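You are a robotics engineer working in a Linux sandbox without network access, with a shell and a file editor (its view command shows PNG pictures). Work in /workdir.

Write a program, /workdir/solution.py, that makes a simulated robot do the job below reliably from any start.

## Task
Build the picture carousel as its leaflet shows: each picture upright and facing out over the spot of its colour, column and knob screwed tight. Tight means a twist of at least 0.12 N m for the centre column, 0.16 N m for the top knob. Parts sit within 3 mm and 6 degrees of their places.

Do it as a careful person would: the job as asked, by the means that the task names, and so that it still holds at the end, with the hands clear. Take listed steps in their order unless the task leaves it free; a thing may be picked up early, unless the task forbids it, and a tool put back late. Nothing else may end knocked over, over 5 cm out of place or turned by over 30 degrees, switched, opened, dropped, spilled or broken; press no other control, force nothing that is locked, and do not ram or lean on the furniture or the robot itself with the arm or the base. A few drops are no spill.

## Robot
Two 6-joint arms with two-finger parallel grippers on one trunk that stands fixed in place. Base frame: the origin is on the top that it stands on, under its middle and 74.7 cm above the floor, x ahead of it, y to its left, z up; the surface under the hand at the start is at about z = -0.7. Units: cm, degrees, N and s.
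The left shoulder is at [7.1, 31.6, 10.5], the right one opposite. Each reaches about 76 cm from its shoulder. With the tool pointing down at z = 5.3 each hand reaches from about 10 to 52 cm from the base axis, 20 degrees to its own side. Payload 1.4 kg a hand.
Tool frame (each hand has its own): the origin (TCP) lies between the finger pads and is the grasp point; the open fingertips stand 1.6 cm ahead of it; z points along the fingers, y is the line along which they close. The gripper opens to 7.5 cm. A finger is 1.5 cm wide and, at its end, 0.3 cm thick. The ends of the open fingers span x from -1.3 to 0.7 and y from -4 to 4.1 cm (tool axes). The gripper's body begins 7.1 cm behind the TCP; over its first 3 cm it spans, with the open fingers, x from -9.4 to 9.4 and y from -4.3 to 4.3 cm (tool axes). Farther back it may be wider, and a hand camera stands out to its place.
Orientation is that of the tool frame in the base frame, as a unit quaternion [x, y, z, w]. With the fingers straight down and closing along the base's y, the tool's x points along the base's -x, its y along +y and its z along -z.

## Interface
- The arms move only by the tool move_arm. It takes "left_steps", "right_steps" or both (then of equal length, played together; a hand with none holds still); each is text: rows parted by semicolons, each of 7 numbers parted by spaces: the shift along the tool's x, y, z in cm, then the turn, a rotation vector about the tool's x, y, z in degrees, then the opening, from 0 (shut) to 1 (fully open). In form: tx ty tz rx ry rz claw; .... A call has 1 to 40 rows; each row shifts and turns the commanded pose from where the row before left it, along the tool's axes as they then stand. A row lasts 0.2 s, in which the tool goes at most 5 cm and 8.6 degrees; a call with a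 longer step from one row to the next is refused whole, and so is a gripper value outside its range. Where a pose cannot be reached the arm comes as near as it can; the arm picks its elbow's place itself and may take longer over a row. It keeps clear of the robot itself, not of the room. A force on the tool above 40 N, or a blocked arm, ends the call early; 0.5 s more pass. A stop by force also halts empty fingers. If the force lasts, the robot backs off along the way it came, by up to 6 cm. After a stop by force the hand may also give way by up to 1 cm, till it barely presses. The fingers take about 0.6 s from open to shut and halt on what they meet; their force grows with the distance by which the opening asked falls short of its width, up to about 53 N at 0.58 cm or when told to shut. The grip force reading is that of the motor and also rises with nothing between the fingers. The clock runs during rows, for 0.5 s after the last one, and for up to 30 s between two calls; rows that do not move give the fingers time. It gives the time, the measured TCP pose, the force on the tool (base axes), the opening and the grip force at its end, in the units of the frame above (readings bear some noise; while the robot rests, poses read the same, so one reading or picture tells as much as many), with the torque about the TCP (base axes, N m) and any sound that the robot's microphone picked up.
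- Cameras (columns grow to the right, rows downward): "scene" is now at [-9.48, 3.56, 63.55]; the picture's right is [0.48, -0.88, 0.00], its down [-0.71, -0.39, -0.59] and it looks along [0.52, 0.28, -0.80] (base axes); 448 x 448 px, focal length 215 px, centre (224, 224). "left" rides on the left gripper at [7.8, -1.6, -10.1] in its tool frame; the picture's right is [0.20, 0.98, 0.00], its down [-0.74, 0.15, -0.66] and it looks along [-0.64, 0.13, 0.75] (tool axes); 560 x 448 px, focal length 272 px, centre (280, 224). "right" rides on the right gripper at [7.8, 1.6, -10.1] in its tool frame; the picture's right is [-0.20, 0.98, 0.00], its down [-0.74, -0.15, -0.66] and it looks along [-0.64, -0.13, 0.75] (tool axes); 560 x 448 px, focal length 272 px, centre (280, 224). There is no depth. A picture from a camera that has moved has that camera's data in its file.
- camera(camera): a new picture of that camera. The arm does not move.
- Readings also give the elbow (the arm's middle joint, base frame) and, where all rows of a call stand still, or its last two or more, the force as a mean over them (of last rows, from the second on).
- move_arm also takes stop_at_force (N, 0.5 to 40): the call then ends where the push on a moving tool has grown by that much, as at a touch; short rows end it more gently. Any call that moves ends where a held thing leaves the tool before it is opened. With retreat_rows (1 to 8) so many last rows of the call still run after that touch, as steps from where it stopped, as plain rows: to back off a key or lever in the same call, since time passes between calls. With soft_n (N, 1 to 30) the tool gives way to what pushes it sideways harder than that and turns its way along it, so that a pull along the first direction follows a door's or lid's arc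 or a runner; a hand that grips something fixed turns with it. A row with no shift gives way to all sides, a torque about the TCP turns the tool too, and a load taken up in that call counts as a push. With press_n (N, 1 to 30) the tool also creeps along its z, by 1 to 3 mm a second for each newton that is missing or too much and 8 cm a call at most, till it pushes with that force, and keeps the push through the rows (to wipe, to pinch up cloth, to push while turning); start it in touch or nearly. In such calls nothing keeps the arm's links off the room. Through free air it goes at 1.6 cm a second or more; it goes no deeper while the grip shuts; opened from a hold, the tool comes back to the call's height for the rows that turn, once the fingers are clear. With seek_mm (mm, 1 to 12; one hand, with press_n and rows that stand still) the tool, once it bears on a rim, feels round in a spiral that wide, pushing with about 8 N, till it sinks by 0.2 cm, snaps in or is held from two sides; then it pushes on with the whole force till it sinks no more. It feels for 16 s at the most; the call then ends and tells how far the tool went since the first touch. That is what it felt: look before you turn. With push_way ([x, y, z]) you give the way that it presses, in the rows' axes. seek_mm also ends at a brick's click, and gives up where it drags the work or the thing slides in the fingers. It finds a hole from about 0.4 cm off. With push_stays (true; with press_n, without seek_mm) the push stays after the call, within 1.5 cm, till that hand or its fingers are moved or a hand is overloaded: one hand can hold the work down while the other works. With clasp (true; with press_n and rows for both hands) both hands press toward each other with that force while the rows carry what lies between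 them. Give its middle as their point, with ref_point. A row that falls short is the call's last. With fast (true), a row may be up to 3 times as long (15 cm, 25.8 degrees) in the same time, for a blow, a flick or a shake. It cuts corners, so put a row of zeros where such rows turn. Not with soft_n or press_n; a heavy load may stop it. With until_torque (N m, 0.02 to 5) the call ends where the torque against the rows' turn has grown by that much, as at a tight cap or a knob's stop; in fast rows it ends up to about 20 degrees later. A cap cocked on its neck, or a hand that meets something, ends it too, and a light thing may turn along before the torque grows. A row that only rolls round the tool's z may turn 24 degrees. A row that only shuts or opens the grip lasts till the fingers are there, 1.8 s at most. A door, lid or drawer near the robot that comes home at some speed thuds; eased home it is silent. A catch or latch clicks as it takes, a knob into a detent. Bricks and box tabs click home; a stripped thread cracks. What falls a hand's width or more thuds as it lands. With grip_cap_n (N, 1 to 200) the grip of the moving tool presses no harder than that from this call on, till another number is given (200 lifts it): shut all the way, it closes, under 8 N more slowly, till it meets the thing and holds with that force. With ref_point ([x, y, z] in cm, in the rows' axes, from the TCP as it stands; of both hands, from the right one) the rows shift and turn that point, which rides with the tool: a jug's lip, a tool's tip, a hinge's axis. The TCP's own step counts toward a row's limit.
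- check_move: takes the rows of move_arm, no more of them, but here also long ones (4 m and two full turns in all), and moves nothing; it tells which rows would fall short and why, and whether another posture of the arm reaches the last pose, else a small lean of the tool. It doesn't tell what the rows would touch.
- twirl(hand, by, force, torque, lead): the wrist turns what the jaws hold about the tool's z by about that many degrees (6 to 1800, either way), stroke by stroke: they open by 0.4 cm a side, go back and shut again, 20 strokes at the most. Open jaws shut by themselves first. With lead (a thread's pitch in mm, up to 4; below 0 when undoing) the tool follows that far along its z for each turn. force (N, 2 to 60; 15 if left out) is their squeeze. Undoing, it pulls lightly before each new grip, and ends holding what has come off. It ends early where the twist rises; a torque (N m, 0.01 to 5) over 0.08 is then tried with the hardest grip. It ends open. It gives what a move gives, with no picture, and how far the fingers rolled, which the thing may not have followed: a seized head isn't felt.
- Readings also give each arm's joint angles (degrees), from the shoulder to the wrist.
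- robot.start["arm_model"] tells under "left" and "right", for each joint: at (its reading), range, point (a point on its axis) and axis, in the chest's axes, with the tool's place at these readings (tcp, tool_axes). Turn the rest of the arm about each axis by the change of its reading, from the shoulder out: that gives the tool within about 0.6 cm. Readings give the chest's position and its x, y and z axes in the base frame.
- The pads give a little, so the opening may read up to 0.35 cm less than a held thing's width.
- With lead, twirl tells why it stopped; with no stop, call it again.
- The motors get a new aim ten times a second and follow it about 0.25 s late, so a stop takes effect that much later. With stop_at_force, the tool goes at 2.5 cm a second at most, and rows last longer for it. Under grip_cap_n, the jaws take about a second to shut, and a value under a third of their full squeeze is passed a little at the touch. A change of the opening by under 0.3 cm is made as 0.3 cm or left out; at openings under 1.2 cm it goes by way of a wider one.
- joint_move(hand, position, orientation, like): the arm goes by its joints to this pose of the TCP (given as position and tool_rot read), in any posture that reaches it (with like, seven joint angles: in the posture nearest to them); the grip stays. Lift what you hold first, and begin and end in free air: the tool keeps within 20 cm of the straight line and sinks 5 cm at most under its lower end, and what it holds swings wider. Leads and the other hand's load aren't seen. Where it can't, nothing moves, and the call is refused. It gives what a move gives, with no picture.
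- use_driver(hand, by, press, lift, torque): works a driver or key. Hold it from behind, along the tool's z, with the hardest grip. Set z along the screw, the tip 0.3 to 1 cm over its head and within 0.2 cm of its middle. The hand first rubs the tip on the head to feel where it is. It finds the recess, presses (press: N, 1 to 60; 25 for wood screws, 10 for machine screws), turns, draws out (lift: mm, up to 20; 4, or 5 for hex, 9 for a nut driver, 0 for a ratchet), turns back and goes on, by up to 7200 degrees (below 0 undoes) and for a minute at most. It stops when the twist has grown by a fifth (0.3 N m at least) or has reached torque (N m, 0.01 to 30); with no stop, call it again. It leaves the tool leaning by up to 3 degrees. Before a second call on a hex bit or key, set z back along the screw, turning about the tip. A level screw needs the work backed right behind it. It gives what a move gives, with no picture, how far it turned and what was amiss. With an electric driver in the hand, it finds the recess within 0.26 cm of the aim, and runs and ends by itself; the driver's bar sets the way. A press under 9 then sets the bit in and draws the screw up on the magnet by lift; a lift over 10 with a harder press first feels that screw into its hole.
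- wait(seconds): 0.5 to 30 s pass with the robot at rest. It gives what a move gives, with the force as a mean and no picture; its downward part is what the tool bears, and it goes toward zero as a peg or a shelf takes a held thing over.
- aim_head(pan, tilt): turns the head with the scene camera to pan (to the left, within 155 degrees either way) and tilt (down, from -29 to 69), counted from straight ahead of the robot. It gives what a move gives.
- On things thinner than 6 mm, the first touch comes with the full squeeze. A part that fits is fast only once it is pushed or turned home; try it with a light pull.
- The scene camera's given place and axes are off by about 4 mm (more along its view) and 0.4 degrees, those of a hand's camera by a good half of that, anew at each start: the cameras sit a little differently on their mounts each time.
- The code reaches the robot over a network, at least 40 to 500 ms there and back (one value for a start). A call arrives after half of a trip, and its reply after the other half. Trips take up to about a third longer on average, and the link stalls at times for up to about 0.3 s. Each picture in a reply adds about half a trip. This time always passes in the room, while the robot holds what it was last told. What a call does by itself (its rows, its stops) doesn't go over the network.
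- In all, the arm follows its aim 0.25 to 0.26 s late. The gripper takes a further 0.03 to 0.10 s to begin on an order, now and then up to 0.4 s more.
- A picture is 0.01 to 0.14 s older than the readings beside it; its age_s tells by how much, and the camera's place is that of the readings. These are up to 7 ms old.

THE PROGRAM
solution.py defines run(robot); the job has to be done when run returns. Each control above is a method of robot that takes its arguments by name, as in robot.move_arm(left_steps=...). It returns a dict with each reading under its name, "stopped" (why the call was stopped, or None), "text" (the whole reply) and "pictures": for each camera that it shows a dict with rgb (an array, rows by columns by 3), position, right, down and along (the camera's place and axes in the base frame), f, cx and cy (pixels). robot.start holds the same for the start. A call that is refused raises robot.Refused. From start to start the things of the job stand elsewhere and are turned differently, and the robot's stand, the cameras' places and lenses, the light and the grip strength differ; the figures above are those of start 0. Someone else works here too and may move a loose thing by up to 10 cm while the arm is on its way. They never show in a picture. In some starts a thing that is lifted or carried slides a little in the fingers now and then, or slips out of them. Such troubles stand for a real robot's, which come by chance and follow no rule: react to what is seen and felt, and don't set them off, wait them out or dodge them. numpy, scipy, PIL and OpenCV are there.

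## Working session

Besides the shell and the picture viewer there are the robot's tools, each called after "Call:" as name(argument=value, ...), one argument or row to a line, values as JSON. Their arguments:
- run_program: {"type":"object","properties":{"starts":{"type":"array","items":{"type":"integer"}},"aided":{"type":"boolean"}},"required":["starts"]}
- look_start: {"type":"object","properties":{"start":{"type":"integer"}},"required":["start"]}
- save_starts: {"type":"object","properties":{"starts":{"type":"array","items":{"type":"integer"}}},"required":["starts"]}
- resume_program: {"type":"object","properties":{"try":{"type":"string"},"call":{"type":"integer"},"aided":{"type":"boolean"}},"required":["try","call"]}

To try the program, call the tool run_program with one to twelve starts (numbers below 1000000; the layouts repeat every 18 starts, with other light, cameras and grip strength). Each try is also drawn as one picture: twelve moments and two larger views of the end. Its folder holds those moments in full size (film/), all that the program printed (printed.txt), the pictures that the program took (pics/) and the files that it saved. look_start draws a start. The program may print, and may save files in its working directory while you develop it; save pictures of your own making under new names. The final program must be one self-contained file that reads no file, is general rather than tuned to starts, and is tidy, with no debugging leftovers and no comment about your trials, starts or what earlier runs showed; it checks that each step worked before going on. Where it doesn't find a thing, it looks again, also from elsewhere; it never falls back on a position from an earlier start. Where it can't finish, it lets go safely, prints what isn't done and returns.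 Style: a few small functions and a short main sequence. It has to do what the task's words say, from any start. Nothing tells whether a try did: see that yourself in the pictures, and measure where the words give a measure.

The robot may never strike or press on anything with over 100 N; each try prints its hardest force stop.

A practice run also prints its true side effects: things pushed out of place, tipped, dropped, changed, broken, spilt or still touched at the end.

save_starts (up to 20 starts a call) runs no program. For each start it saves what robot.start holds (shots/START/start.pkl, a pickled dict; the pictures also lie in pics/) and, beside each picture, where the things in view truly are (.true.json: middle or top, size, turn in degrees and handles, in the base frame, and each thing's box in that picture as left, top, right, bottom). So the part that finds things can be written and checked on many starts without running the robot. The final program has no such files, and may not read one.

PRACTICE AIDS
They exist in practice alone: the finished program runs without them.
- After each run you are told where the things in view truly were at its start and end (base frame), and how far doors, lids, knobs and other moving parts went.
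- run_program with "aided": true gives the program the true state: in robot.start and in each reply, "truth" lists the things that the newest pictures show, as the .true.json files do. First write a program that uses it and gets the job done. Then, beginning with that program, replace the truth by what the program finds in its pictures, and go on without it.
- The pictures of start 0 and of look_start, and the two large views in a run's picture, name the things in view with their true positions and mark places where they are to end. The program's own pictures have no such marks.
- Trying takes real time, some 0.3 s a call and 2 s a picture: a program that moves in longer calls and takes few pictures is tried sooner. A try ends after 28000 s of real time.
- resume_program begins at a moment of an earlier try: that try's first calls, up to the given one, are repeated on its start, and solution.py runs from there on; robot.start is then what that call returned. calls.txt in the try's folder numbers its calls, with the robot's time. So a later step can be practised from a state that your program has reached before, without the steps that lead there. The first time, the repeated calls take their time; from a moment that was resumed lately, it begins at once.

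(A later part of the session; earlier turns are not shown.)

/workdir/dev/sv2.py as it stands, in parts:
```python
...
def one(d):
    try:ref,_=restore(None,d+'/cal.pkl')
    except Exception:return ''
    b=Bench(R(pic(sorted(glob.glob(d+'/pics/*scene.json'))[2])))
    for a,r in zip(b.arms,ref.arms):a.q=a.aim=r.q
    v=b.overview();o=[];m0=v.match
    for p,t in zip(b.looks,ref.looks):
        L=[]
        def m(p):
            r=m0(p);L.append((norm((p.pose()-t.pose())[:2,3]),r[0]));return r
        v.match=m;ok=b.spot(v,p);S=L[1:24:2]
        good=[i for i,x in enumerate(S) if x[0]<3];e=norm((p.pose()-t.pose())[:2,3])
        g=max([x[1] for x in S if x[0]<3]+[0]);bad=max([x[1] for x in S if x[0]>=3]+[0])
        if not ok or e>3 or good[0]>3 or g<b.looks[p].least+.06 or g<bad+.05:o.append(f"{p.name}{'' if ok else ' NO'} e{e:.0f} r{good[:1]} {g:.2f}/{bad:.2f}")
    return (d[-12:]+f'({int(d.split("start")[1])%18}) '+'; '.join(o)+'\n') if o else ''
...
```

```bash
cd /workdir/dev; sed -i 's/or good\[0\]>3/or not good or good[0]>3/' sv2.py; OMP_NUM_THREADS=1 python3 sv2.py
```

```text
033_start109(1) roof e1 r[0] 0.70/0.82
033_start110(2) roof e1 r[0] 0.72/0.76
033_start111(3) roof e0 r[0] 0.69/0.83
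033_start112(4) roof NO e75 r[0] 0.55/0.37; column NO e66 r[6] 0.78/0.44
033_start119(11) turntable e1 r[0] 0.61/0.46; roof e1 r[0] 0.63/0.77; column NO e88 r[0] 0.57/0.81
033_start121(13) roof e1 r[0] 0.74/0.84
033_start124(16) column e0 r[] 0.00/0.61
034_start109(1) roof e1 r[0] 0.70/0.83; column e0 r[0] 0.63/0.59
034_start110(2) column e0 r[0] 0.65/0.67
034_start111(3) roof e0 r[0] 0.69/0.83
034_start112(4) roof e1 r[0] 0.56/0.37; column NO e81 r[] 0.00/0.45
034_start113(5) column e0 r[0] 0.61/0.60
034_start115(7) column e1 r[7] 0.65/0.64
034_start118(10) turntable e0 r[0] 0.63/0.49; roof e1 r[0] 0.70/0.84; column e0 r[2] 0.57/0.57
034_start119(11) turntable e1 r[0] 0.60/0.45; roof e1 r[0] 0.63/0.86; column NO e86 r[] 0.00/0.81
034_start122(14) column e0 r[0] 0.66/0.70
035_start127(1) column e0 r[0] 0.62/0.62
035_start130(4) roof e1 r[0] 0.59/0.87; column NO e81 r[] 0.00/0.84
035_start131(5) roof e0 r[0] 0.71/0.87
035_start132(6) turntable e0 r[0] 0.61/0.45; foot e0 r[1] 0.56/0.39; column e2 r[] 0.00/0.51
035_start134(8) turntable e0 r[1] 0.61/0.46
035_start137(11) roof e0 r[0] 0.65/0.83; column e1 r[5] 0.60/0.50
035_start138(12) foot e0 r[5] 0.78/0.52
035_start139(13) roof e1 r[0] 0.72/0.83; foot e0 r[6] 0.81/0.50
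035_start141(15) roof e0 r[0] 0.70/0.81
035_start142(16) column e0 r[8] 0.60/0.58
035_start143(17) column e0 r[0] 0.65/0.67
038_start145(1) roof e0 r[0] 0.71/0.72; tray e0 r[0] 0.75/0.73; column e0 r[] 0.00/0.60
038_start146(2) roof e0 r[0] 0.71/0.82
038_start150(6) foot e0 r[1] 0.61/0.61; column e0 r[] 0.00/0.54
038_start151(7) column e0 r[] 0.00/0.64
038_start152(8) column e0 r[0] 0.59/0.56
038_start154(10) column e0 r[1] 0.58/0.58
038_start160(16) column e1 r[0] 0.62/0.58
038_start176(14) tray e0 r[0] 0.79/0.78; column NO e48 r[0] 0.63/0.77
039_start153(9) foot e1 r[5] 0.84/0.50; column e1 r[] 0.00/0.69
039_start162(0) column e1 r[] 0.00/0.59
039_start166(4) roof e1 r[0] 0.57/0.82; column NO e80 r[] 0.00/0.48
039_start173(11) turntable e1 r[1] 0.60/0.45; column e4 r[4] 0.47/0.55
039_start177(15) foot e0 r[6] 0.89/0.59; column e1 r[0] 0.63/0.65
039_start194(14) column e0 r[0] 0.62/0.75
/039_start27(9) foot e0 r[9] 0.85/0.67; column e41 r[] 0.00/0.65
/039_start45(9) column e0 r[5] 0.69/0.59
/039_start63(9) foot e1 r[7] 0.83/0.45; column e1 r[] 0.00/0.69
/039_start81(9) post rack e1 r[0] 0.58/0.57; foot NO e57 r[] 0.00/0.40; column e1 r[] 0.00/0.64
/039_start99(9) foot e0 r[4] 0.86/0.54; column e87 r[] 0.00/0.68
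```

```bash
cd /workdir; ls; ls src dev; wc -l src/*.py; cat dev/go.sh; cat dev/fk.sh
```

```text
dev
kin0.py
pics
runs
shots
solution.py
src
start0
tab.py
v
dev:
at.py
base0.py
c_parts_old.py
cal.pkl
cal1.py
cal2.pkl
cal2.py
crop.py
dbg0.py
e1.py
e10.py
e11.py
e12.py
e13.py
e14.py
e15.py
e2.py
e3.py
e4.py
e5.py
e6.py
e7.py
e8.py
e9.py
en.py
fake.py
ff.py
ff2.py
ff3.py
fitshape.py
fk.sh
fs2.py
g1.py
g2.py
g3.py
go.sh
hs.py
hs2.py
hs3.py
hs4.py
hs5.py
k.sh
lib.py
mk.sh
mm.py
mont.py
o.sh
raw.py
rep.py
s.sh
sl.py
src_032
sub.py
sv.py
sv2.py
sv3.py
sv4.py
t.py
tq.py
tr.py
tray.py
tray2.py
vis0.py
wd.py
zoom.py

src:
a_math.py
b_shape.py
c_parts.py
d_see.py
e_arm.py
f_cell.py
g_hand.py
h_job.py
  129 src/a_math.py
   69 src/b_shape.py
   35 src/c_parts.py
  244 src/d_see.py
  177 src/e_arm.py
  312 src/f_cell.py
  277 src/g_hand.py
  498 src/h_job.py
 1741 total
# usage: go.sh e9 FAKESTART|- [RUN/checkpoint]
cd /workdir; sh dev/mk.sh; cat dev/lib.py dev/$1.py > solution.py
if [ -n "$3" ]; then python3 -c "
import zlib,base64;print('CHECK=',base64.b64encode(zlib.compress(open('/workdir/runs/$3.pkl','rb').read())))" >> solution.py; grep "SAVE $(basename $3) " runs/$(dirname $3)/out.txt; fi
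if [ "$2" != - ]; then cd /tmp/f; (cat /workdir/solution.py /workdir/dev/fake.py; echo "DBG['log']=0;run(Fake($2))") > f.py; OMP_NUM_THREADS=1 python3 f.py; tail -n ${N:-3} out.txt | cut -c1-200; fi
# fk.sh START : kinematic dry run of solution.py
mkdir -p /tmp/f$1; cd /tmp/f$1; rm -f *; (cat /workdir/solution.py /workdir/dev/fake.py; echo "DBG['log']=0;run(Fake($1))") > f.py; OMP_NUM_THREADS=1 python3 f.py
echo "$1: $(grep -oE 'TAKE.*pitch [-0-9]*|COST ([6-9]|[0-9][0-9])\.|Try.*|[A-Za-z]*Error.*|Giving.*' out.txt | sed -E 's/ t=[0-9.]+ call=[0-9]+//; s/TAKE (...)[a-z]* (.)[a-z]* pitch /\1.\2/' | cut -c1-80| tr '\n' ' ') arcs $(grep -oE ' s [0-9]+' out.txt | uniq | tr -d '\n')"
```

```bash
cd /workdir; cat src/h_job.py
```

```text
# ---------------------------------------------------------------- trying again

def write_off(arm):
    """Notes that the held part has left the fingers: it fell back where it was taken from, or lies under the hand."""
    part, arm.held = arm.held, None
    parent, local, q = part.origin
    if norm((arm.pose() - arm.pose(q))[:2, 3]) < 1:
        part.put(parent, local, standing(0.3, 3))
    else:
        part.put(None, level(part.pose(), 0), standing(2, part.shape.period / 4))
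    return part


def withdraw(arm):
    """Draws the hand straight up. Gives the part that it has lost, if any."""
    lost = write_off(arm) if arm.held and not is_gripped(arm, arm.held) else None
    if not arm.held:
        arm.open(max(arm.opening, min(arm.gap + 1.7, FULL_GAP)))
    arm.move(straight(arm, shift(0, 0, np.clip(24 - arm.pose()[2, 3], 0.1, 11))), 0.3)
    if not arm.in_step:
        arm.get_in_step()
    return lost


def put_back(bench, arm):
    """Lays the held part back where it was taken from."""
    part, (parent, local, q) = arm.held, arm.held.origin
    bench.travel(arm, lifted(arm, q, 4))
    arm.move([q], 0.2)
    part.put(parent, local, standing(0.4, 0))
    let_go(arm, part)


def recover(bench, missing):
    """Draws the hands back, and looks where everything is now."""
    for arm in bench.arms:
        missing = withdraw(arm) or missing
    for arm in sorted(bench.arms, key=lambda arm: bool(arm.held)):
        if arm.held and not arm.held.shape.period:  # the small round parts turn easily in the fingers
            put_back(bench, arm)
        bench.park(arm)
    view = bench.overview()
    for part in bench.looks:
        if not part.parent and part is not bench.column:
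            track(view, part)
    if missing in bench.looks:
        if not locate(bench, missing) and missing.pose()[2, 3] < 1:
            find(bench, missing)
    elif missing and not missing.shape.period:
        parent, local = missing.parent, missing.local
        if not seek(bench, missing):
            missing.put(parent, local, standing(1, 0))


def confirm(bench, part):
    if not locate(bench, part):
        raise Missing(part)


def persist(action, bench, *arguments):
    """Does the action; where it meets trouble, recovers and tries again."""
    for _ in range(4):
        try:
            return action(bench, *arguments)
        except Trouble as trouble:
            print(f"Trying again, since {trouble}.")
            with suppress(Trouble):
                recover(bench, trouble.part)
    return action(bench, *arguments)


# ---------------------------------------------------------------- joining parts

# For each part: how deep it goes into its seat, how far it is first dipped in, the height above which it
# is taken to rest on the rim, how exactly it has to be turned, the push that seats it, and how often it
# is offered by sight alone before it is felt in.
Fit = namedtuple("Fit", "depth lead rim turn push patience")
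FITS = {"glide": Fit(0.8, 0.3, -0.05, 20, 0, 0), "turntable": Fit(0.65, 0.65, -0.32, 20, 6, 0),
        "column": Fit(0.4, 0.4, 0.15, 20, 4, 0), "post": Fit(1.0, 1.0, -0.1, 2, 8, 1),
        "picture": Fit(8.7, 1.3, -0.75, 1.3, 3, 6), "roof": Fit(3.45, 1.3, -0.65, 2, 8, 1),
        "collar": Fit(1.5, 1.2, -0.25, 20, 2, 2), "knob": Fit(0.1, 0.7, -0.35, 20, 0, 2)}
ANY_TURN = rot("z", np.arange(0, 360, 15))


def choose(bench, part, seats, depth):
    """Settles on arm, grasp and seat, and gets the other arm out of the way."""
    choice = plan(bench, part, seats, depth)
    if not choice:
        raise Trouble(f"the {part.name} is out of reach")
    bench.park(bench.other(choice[1]))
    return choice[1:]


def fetch(bench, part, base, seats):
    """Takes the part and carries it over the handiest of the seats. Gives the arm and that seat."""
    depth = FITS[part.name].depth
    arm, grasp, number = choose(bench, part, base.pose() @ seats, depth)
    if not arm.held:
        rise = depth + 1 if part.parent is base else 2
        reach(bench, arm, part, grasp)
        hold(arm, part)
        arm.move(straight(arm, shift(0, 0, rise)), 0.4)
        track(bench.look(arm), part)
    for aside in (4, 0) if part in (bench.turntable, bench.roof) else (0,):  # a plate hides what lies right under it
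        pose = base.pose() @ shift(0, 0, depth) @ seats[number] @ inv(part.pose()) @ arm.pose()
        bench.travel(arm, lifted(arm, arm.solve(pose @ rot("y", -aside) @ shift(-aside)), 3))
        watch(bench, arm, base)
    return arm, seats[number]


def seen_height(view, part, base, seat):
    """The part's height over its seat as the picture shows it, even while the base is lifted or tipped."""
    covariance = base.belief.covariance.copy()
    base.loosen([0.2, 0.2, 0.3, 3, 3, 2])
    measurement, base.belief.covariance = view.match(base)[1], covariance
    return height_over(part, base.pose() @ to_pose(measurement[0] if measurement else np.zeros(6)) @ seat)


def is_fast(bench, arm, base):
    """Pulls lightly at the held part. Tells whether the base comes along."""
    arm.send([arm.q] * 2)
    q, seat = arm.q, inv(base.pose()) @ arm.held.pose()
    for lift in np.arange(0.6, 3, 0.2):
        arm.send([lifted(arm, q, lift)] * 2)
        if height_over(arm.held, base.pose() @ seat) > 0.42:
            break
    fast = seen_height(bench.look(arm), arm.held, base, seat) < 0.18
    arm.move([q], 0.2)
    return fast


def catches(bench, arm, height):
    """Presses and turns the held part on its stud. Tells whether the thread has caught."""
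    press(arm, 4)
    way = arc(bench, arm, height)[1]
    stroke(arm, way, 6)
    bench.turntable.loosen(sliding(0.1, 15))
    track(bench.look(arm), bench.turntable)
    if is_fast(bench, arm, bench.turntable):
        return True
    arm.move(way[::-2])
    return False


def has_entered(bench, arm, base, mouth):
    """Tells whether the held part is in. A post may have tipped the turntable instead, and the collar itself."""
    part, depth = arm.held, FITS[arm.held.name].lead / 2
    if part is bench.knob:
        return catches(bench, arm, mouth[2, 3])
    sunk = height_over(part, base.pose() @ mouth) < -depth
    if sunk and part.shape in (POST, COLLAR):
        check_hold(view := bench.look(arm), arm)
        return seen_height(view, part, base, mouth) < -depth
    return sunk


def enter(bench, arm, base, mouth):
    """Feels the held part into the mouth of its seat."""
    part, fit = arm.held, FITS[arm.held.name]
    if part is bench.column:  # it sinks in so little that the height of its stud has to be felt first
        dip(arm, offer(bench, arm, base, shift(0.65) @ mouth, [0.2, 0.2, 1, 2, 2, fit.turn]), 1.0)
        if height_over(part, base.pose() @ mouth) < -0.85:
            raise Missing(base)
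        touch(part, base, mouth)
        arm.move([lifted(arm, arm.q, 1.5)], 0.3)
    for attempt in range(7):
        dip(arm, offer(bench, arm, base, mouth, [0.12, 0.12, 1, 2, 2, fit.turn]), fit.lead)
        if part.shape is GLIDE and attempt == 2:  # the fingertips may be in its way; it can be taken anew from here
            return
        if height_over(part, base.pose() @ mouth) > fit.rim:
            touch(part, base, mouth)
        if attempt >= fit.patience:
            feel(arm, base.pose() @ mouth, fit.lead / 2)
        if has_entered(bench, arm, base, mouth):
            return
        arm.move([lifted(arm, arm.q, 1.5)], 0.3)
        arm.grip.loosen([0.08, 0, 0.12, 0, 1, 0])
    raise Trouble(f"the {part.name} does not go in")


def set_in(bench, arm, base, seat):
    """Enters the held part into its seat and pushes it home."""
    part, fit = arm.held, FITS[arm.held.name]
    enter(bench, arm, base, shift(0, 0, fit.depth) @ seat)
    if fit.depth > 1:
        arm.move(straight(arm, base.pose() @ seat @ inv(part.pose())), 0.2)
    for force in fit.push * np.array([1, 1.4, 1.8]) if fit.push else []:
        press(arm, force)
        if height_over(part, base.pose() @ seat) < 0.2:
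            return
    if fit.push and height_over(part, base.pose() @ seat) > 0.5:
        raise Trouble(f"the {part.name} does not go home")


def mount(bench, part, base, seats):
    """Brings the part into a seat, lets it go and checks that it sits there."""
    arm, seat = fetch(bench, part, base, seats)
    set_in(bench, arm, base, seat)
    part.put(base, seat, standing(0.03, 0.5))
    let_go(arm, part)
    view = bench.look(arm)
    track(view, base)
    part.loosen([0.05, 0.05, 0.8, 1, 1, 1])
    if not view.fit(part, part.shape.least):
        raise Missing(part)
    if height_over(part, base.pose() @ seat) > 0.5:
        raise Trouble(f"the {part.name} stands too high")


def post_tops(bench, view, seat, lean):
    """Measures how the loose posts beside a picture's seat lean. Gives the places of their tops, seen from the seat."""
    tops = []
    for post in sorted(bench.posts, key=lambda post: norm((post.local - seat)[:3, 3]))[:2]:
        upright = level(post.local, 0.75)
        post.put(bench.turntable, upright, [0, 0, 0, lean, lean, 0.3])
        view.fit(post, 0.33)
        tops.append(tuple(apply(inv(seat) @ post.local, 9.7 * UP)[0, :2]))
        post.put(bench.turntable, upright, np.zeros(6))
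    return np.array(sorted(tops))


def slide_down(bench, arm, seat, aside):
    """Slides the held picture down its grooves. Tells whether it has come all the way."""
    def lean_of_mouth(view):
        one, other = post_tops(bench, view, seat, 2.5)[:, 1]
        return shift(aside, (one + other) / 2) @ rot("z", np.degrees((other - one) / SOCKETS[0, 0]))

    table, picture, fit = bench.turntable, arm.held, FITS["picture"]
    mouth = shift(0, 0, fit.depth) @ seat
    dip(arm, offer(bench, arm, table, mouth, [0.17, 0.08, 1, 2, 2, fit.turn], lean_of_mouth), fit.lead)
    if height_over(picture, table.pose() @ mouth) > fit.rim:
        return False
    arm.move(straight(arm, table.pose() @ shift(0, 0, 4) @ seat @ inv(picture.pose())), 0.2)
    track(bench.look(arm), table)
    arm.move(straight(arm, table.pose() @ seat @ inv(picture.pose())), 0.2)
    press(arm, fit.push)
    return height_over(picture, table.pose() @ seat) < 0.6


def slot(bench, picture, seat):
    """Brings the picture into its seat between two posts. An edge that has missed its groove spreads them."""
    table = bench.turntable
    arm, _ = fetch(bench, picture, table, seat[None])
    for aside in (0, 0, 0, 0.35, -0.35, 0):
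        if slide_down(bench, arm, seat, aside):
            break
        arm.move(straight(arm, shift(0, 0, FITS["picture"].depth + 1.3 - height_over(picture, table.pose() @ seat))), 0.25)
    else:
        raise Trouble("the picture does not go in")
    picture.put(table, seat, standing(0.03, 0.5))
    let_go(arm, picture)
    track(view := bench.look(arm), table)
    if np.ptp(post_tops(bench, view, seat, 4)[:, 0]) > SOCKETS[0, 0] + 0.7:
        picture.loosen([0.1, 0.3, 0.6, 2, 2, 4])
        raise Trouble("the picture is wedged")


def on_axis(part, table, height):
    """The seat at this height on the turntable's axis, turned as the part is now."""
    return shift(0, 0, height) @ rot("z", yaw_of(inv(table.pose()) @ part.pose()))


def arc(bench, arm, height):
    """Joint angles that turn the held part clockwise at this height, in steps of 7.5 degrees as far as the arm can.

    Gives the whole arc and its rest from here on.
    """
    pose, grasp = bench.turntable.pose() @ on_axis(arm.held, bench.turntable, height), inv(arm.held.pose()) @ arm.pose()
    q = arm.solve(pose @ rot("z", np.arange(180, -181, -7.5)) @ grasp)
    free = np.isfinite(effort(q)) & (bench.clearance(arm, q - SHOULDER, gap_for(arm.held)) > 0.1)
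    first, last = 24 - np.argmin([*free[23::-1], False]), 24 + np.argmin([*free[25:], False])
    return q[first + (last - first) % (int(arm.held.shape.period / 7.5) or 1):last + 1], q[24:last + 1]


def stroke(arm, way, force):
    """Turns the held part along the way with a growing push. Gives the twist against the turn at its end."""
    centre, forces = arm.held.pose()[:3, 3], np.interp(np.arange(len(way)) - len(way), [-9, -5], [min(10, force), force])
    goals = [q + arm.strain(q, centre, -push * UP) for q, push in zip(way, forces)]
    arm.move(goals[:-5:2] + goals[-5:], 2)
    return arm.reply[arm.name + "_torque"][2]


def tighten(arm, way, tight):
    """Turns the held part till it is tight. The push on it brakes the turntable, which slips before the thread can strip."""
    part, twists, rise, force = arm.held, [], 0, 150 * tight + 8
    while len(twists) < 3 or rise < 1.4 * tight:
        if len(way) < 4 or len(twists) * len(way) * 7.5 > 3600:
            raise Trouble(f"the {part.name} does not get tight")
        arm.send([arm.q] * 2)
        arm.open(gap_for(part) + 0.4)
        arm.move(way[::-3], 3)
        grip(arm, part)
        twists.append(stroke(arm, way, force))
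        rise = twists[-1] - min(np.median(twists[:4]), 0.11)
        if rise > 0.08 and arm.reply[arm.name + "_contact_force"][2] < 31:
            force += 3
    arm.send([arm.q] * 2)


def screw(bench, part, start, home, tight):
    """Sets the part on its stud, unless it is there already, and screws it tight."""
    table = bench.turntable
    if part.parent is table and norm(part.local[:2, 3]) < 1:
        arm, grasp, _ = choose(bench, part, part.pose()[None], 0)
        reach(bench, arm, part, grasp)
        hold(arm, part)
    else:
        arm, seat = fetch(bench, part, table, shift(0, 0, start) @ ANY_TURN)
        set_in(bench, arm, table, seat)
    try:
        whole, rest = arc(bench, arm, home)
        stroke(arm, rest, 3)
        tighten(arm, whole, tight)
    finally:
        table.loosen(sliding(0.1, 18))
        track(bench.look(arm), table)
        part.put(table, on_axis(part, table, home), standing(0.02, 2))
        let_go(arm, part)


def turn_table(bench, heading):
    """Turns the turntable by its column to this heading."""
    column, table = bench.column, bench.turntable
    for count in range(int(abs(wrap(heading - yaw_of(table.pose()))) / 100) + 1, 0, -1):
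        turns = rot("z", np.linspace(0, wrap(heading - yaw_of(table.pose())) / count, 15))
        arm, grasp, _ = choose(bench, column, column.pose() @ turns[-1:], 0)
        reach(bench, arm, column, grasp)
        arm.move([q + arm.strain(q, column.pose()[:3, 3], -3 * UP) for q in arm.solve(column.pose() @ turns @ grasp)])
        table.local = table.local @ turns[-1]
        table.loosen(sliding(0.1, 4))
        let_go(arm, column)
        track(bench.look(arm), table)


def present(bench, part, seats, turns):
    """Gives the turntable that one of these turns which makes it easiest to bring the part into its seat."""
    table, pose, costs = bench.turntable, bench.turntable.local, {}
    for turn in turns:
        table.local = pose @ rot("z", turn)
        if choice := plan(bench, part, table.pose() @ seats, FITS[part.name].depth):
            costs[turn] = choice[0] + 0.6 * (turn != 0) + abs(turn) / 400
    table.local = pose
    if turn := min(costs, key=costs.get, default=0):
        persist(turn_table, bench, yaw_of(pose) + turn)


def draw_near(bench, plate):
    """While the plate lies too far off to be taken, drags it nearer with the fingertips at one of its holes."""
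    arm = min(bench.arms, key=lambda arm: arm.distance(plate.pose()))
    for force in (5, 7, 9):
        if arm.distance(plate.pose()) < 61:
            return
        confirm(bench, plate)
        hole = min(plate.pose() @ shift(*SOCKETS.T, 0.6), key=arm.distance)
        trail = shift(*hole[:3, 3]) @ rot("z", arm.bearing(hole[:3, 3])) @ shift(np.arange(0.8, 42 - arm.distance(hole), -2))
        way = arm.solve(trail @ rot("y", 128) @ rot("z", -35 * arm.side) @ shift(-0.7, 0, -1.55))
        if np.isinf(effort(way)).any():
            raise Trouble(f"the {plate.name} is out of reach")
        arm.opening = 0
        bench.travel(arm, lifted(arm, way[0], 3))
        arm.move([q + arm.strain(q, pose[:3, 3], -force * UP) for q, pose in zip(way, trail)], 0.2)
        arm.in_step = False
        arm.move([lifted(arm, arm.q, 6)], 0.4)
        plate.put(None, trail[-1] @ inv(trail[0]) @ plate.pose(), standing(3, 15))
        if not locate(bench, plate):
            find(bench, plate)


def set_aside(bench, part, base, spots):
    """Stands the part on one of these spots on the base, from where it can be taken in a handier way."""
    arm, spot = fetch(bench, part, base, np.concatenate(spots[:, None] @ ANY_TURN))
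    dip(arm, offer(bench, arm, base, spot, [0.4, 0.4, 1, 2, 2, 30]), 0.7)
    part.put(base, level(inv(base.pose()) @ part.pose(), spot[2, 3]), standing(0.3, 3))
    let_go(arm, part)


def tell_colours(bench, part, patches):
    """For each colour, the number of the patch on the part that has it."""
    hues = np.full(len(patches), np.nan)
    for view in inspect(bench, part):
        if track(view, part):
            hues = np.where(np.isnan(hues), [view.hue(apply(part.pose(), patch)) for patch in patches], hues)
            misfit = np.nan_to_num(wrap(np.subtract.outer(list(COLOURS.values()), hues))) ** 2
            rows, numbers = linear_sum_assignment(misfit)
            if not np.isnan(hues).any() and misfit[rows, numbers].max() < 50 ** 2:
                return dict(zip(COLOURS, numbers))
    raise Missing(part)


# ---------------------------------------------------------------- the leaflet's steps

def get_ready(bench):
    persist(survey, bench)
    for arm in bench.arms:
        persist(calibrate, bench, arm)


def fit_glides(bench):
    persist(confirm, bench, bench.foot)
    for glide, pocket in zip(bench.glides, POCKETS):
        persist(mount, bench, glide, bench.foot, shift(*pocket, 1.2) @ ANY_TURN)


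def fit_turntable(bench):
    persist(mount, bench, bench.turntable, bench.foot, shift(0, 0, 2.3) @ ANY_TURN)
    bench.turntable.put(None, level(bench.turntable.pose(), 2.3), standing(0.1, 1))
    bench.glide_heading = yaw_of(bench.foot.pose())
    bench.foot.put(bench.turntable, shift(0, 0, -2.3), standing(0.03, 0))


def fit_column(bench):
    table = bench.turntable
    persist(confirm, bench, bench.column)
    if min(arm.distance(bench.column.pose()) for arm in bench.arms) > 61:  # the hand that gets there leans too much for screwing
        over_glides = rot("z", bench.glide_heading - yaw_of(table.pose()) + np.arange(0, 360, 120)) @ shift(3.9, 0, 1.75)
        persist(set_aside, bench, bench.column, table, over_glides)
    persist(screw, bench, bench.column, 4.1, 3.5, 0.12)


def fit_posts(bench):
    heading, distance = yaw_of(bench.turntable.pose()), bench.arms[0].distance
    turn = wrap(bench.glide_heading + 30 - heading, 60)  # a push on a socket right beyond a glide could lever the plate off its pin
    if abs(turn) > 6:
        persist(turn_table, bench, heading + turn)
    sockets = [rot("z", 60 * k) @ shift(SOCKETS[0, 0], 0, 0.75) for k in range(6)]
    sockets.sort(key=lambda socket: -distance(bench.turntable.pose() @ socket))
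    for post, socket in zip(sorted(bench.posts, key=lambda post: distance(post.pose())), sockets):
        seats = socket @ rot("z", np.arange(0, 360, 120))
        present(bench, post, seats, range(-120, 181, 60))
        persist(mount, bench, post, bench.turntable, seats)


def fit_pictures(bench):
    table, border = bench.turntable, np.array([(x, -0.15, 8.35) for x in np.linspace(-2.4, 2.4, 9)])
    spots = persist(tell_colours, bench, table, [at_height(ring(5, 0.2, 0, spot), 1.75) for spot in SPOTS])
    pictures = persist(tell_colours, bench, bench.picture_rack, [apply(picture.local, border) for picture in bench.pictures])
    for colour in COLOURS:
        picture = bench.pictures[pictures[colour]]
        seat = rot("z", 120 + 60 * spots[colour]) @ shift(0, -5.72, 1.75)
        present(bench, picture, seat[None], range(-165, 181, 15))
        persist(slot, bench, picture, seat)


def fit_roof(bench):
    persist(draw_near, bench, bench.roof)
    persist(mount, bench, bench.roof, bench.turntable, shift(0, 0, 10.5) @ rot("z", np.arange(0, 360, 60)))


def fit_collar(bench):
    persist(mount, bench, bench.collar, bench.turntable, shift(0, 0, 12.45) @ ANY_TURN)


def fit_knob(bench):
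    seats, rack = bench.turntable.pose() @ shift(0, 0, 13.85) @ ANY_TURN, bench.picture_rack
    arm = persist(choose, bench, bench.knob, seats, 0)[0]
    if arm.distance(seats[0]) > max(39, bench.other(arm).distance(seats[0])):  # a stretched arm screws badly: pass the knob on
        spots = shift([-3.1, -3.1, 3.1, 3.1], [-6, 6, -6, 6], 1.6)
        persist(set_aside, bench, bench.knob, rack, min(spots, key=lambda spot: bench.other(arm).distance(rack.pose() @ spot))[None])
    persist(screw, bench, bench.knob, 13.85, 13.25, 0.16)


def put_down(bench, arm):
    """Sets the held part down on the nearest free patch of the table."""
    part, base = arm.held, arm.base.pose()
    grasp, bottom = inv(part.pose()) @ arm.pose(), inv(base) @ level(part.pose(), 0.2)
    turn, out = np.reshape(np.meshgrid(sorted(range(-90, 91, 10), key=abs), range(-20, 11, 5), indexing="ij"), (2, -1))
    poses = base @ rot("z", turn) @ shift(*np.outer(unit(bottom[:3, 3]), out)) @ bottom
    q = arm.solve(poses @ grasp)
    free = np.isfinite(effort(q)) & (bench.clearance(arm, q - 3 * SHOULDER, 4, loaded=True) > 0.5)
    free &= (poses[:, 0, 3] > 12) & bench.has_room(bench.foot, poses[:, :3, 3])
    for goal in q[free]:
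        if bench.route(arm, lifted(arm, goal, 4)):
            bench.travel(arm, lifted(arm, goal, 4))
            arm.move([goal], 0.2)
            break
    let_go(arm, part)
    part.put(None, level(part.pose(), 0), standing(1, 5))


def run(robot):
    bench = Bench(robot)
    steps = {"survey": get_ready, "glides": fit_glides, "turntable": fit_turntable, "column": fit_column, "posts": fit_posts,
             "pictures": fit_pictures, "roof": fit_roof, "collar": fit_collar, "knob": fit_knob}
    try:
        for name, step in list(steps.items()):
            step(bench)
            del steps[name]
        print("The carousel is built.")
    except Trouble as trouble:
        print(f"Giving up, since {trouble}. Not done: {', '.join(steps)}.")
    for arm in bench.arms:
        with suppress(Trouble):
            withdraw(arm)
            if arm.held:
                put_down(bench, arm)
            bench.park(arm)
```

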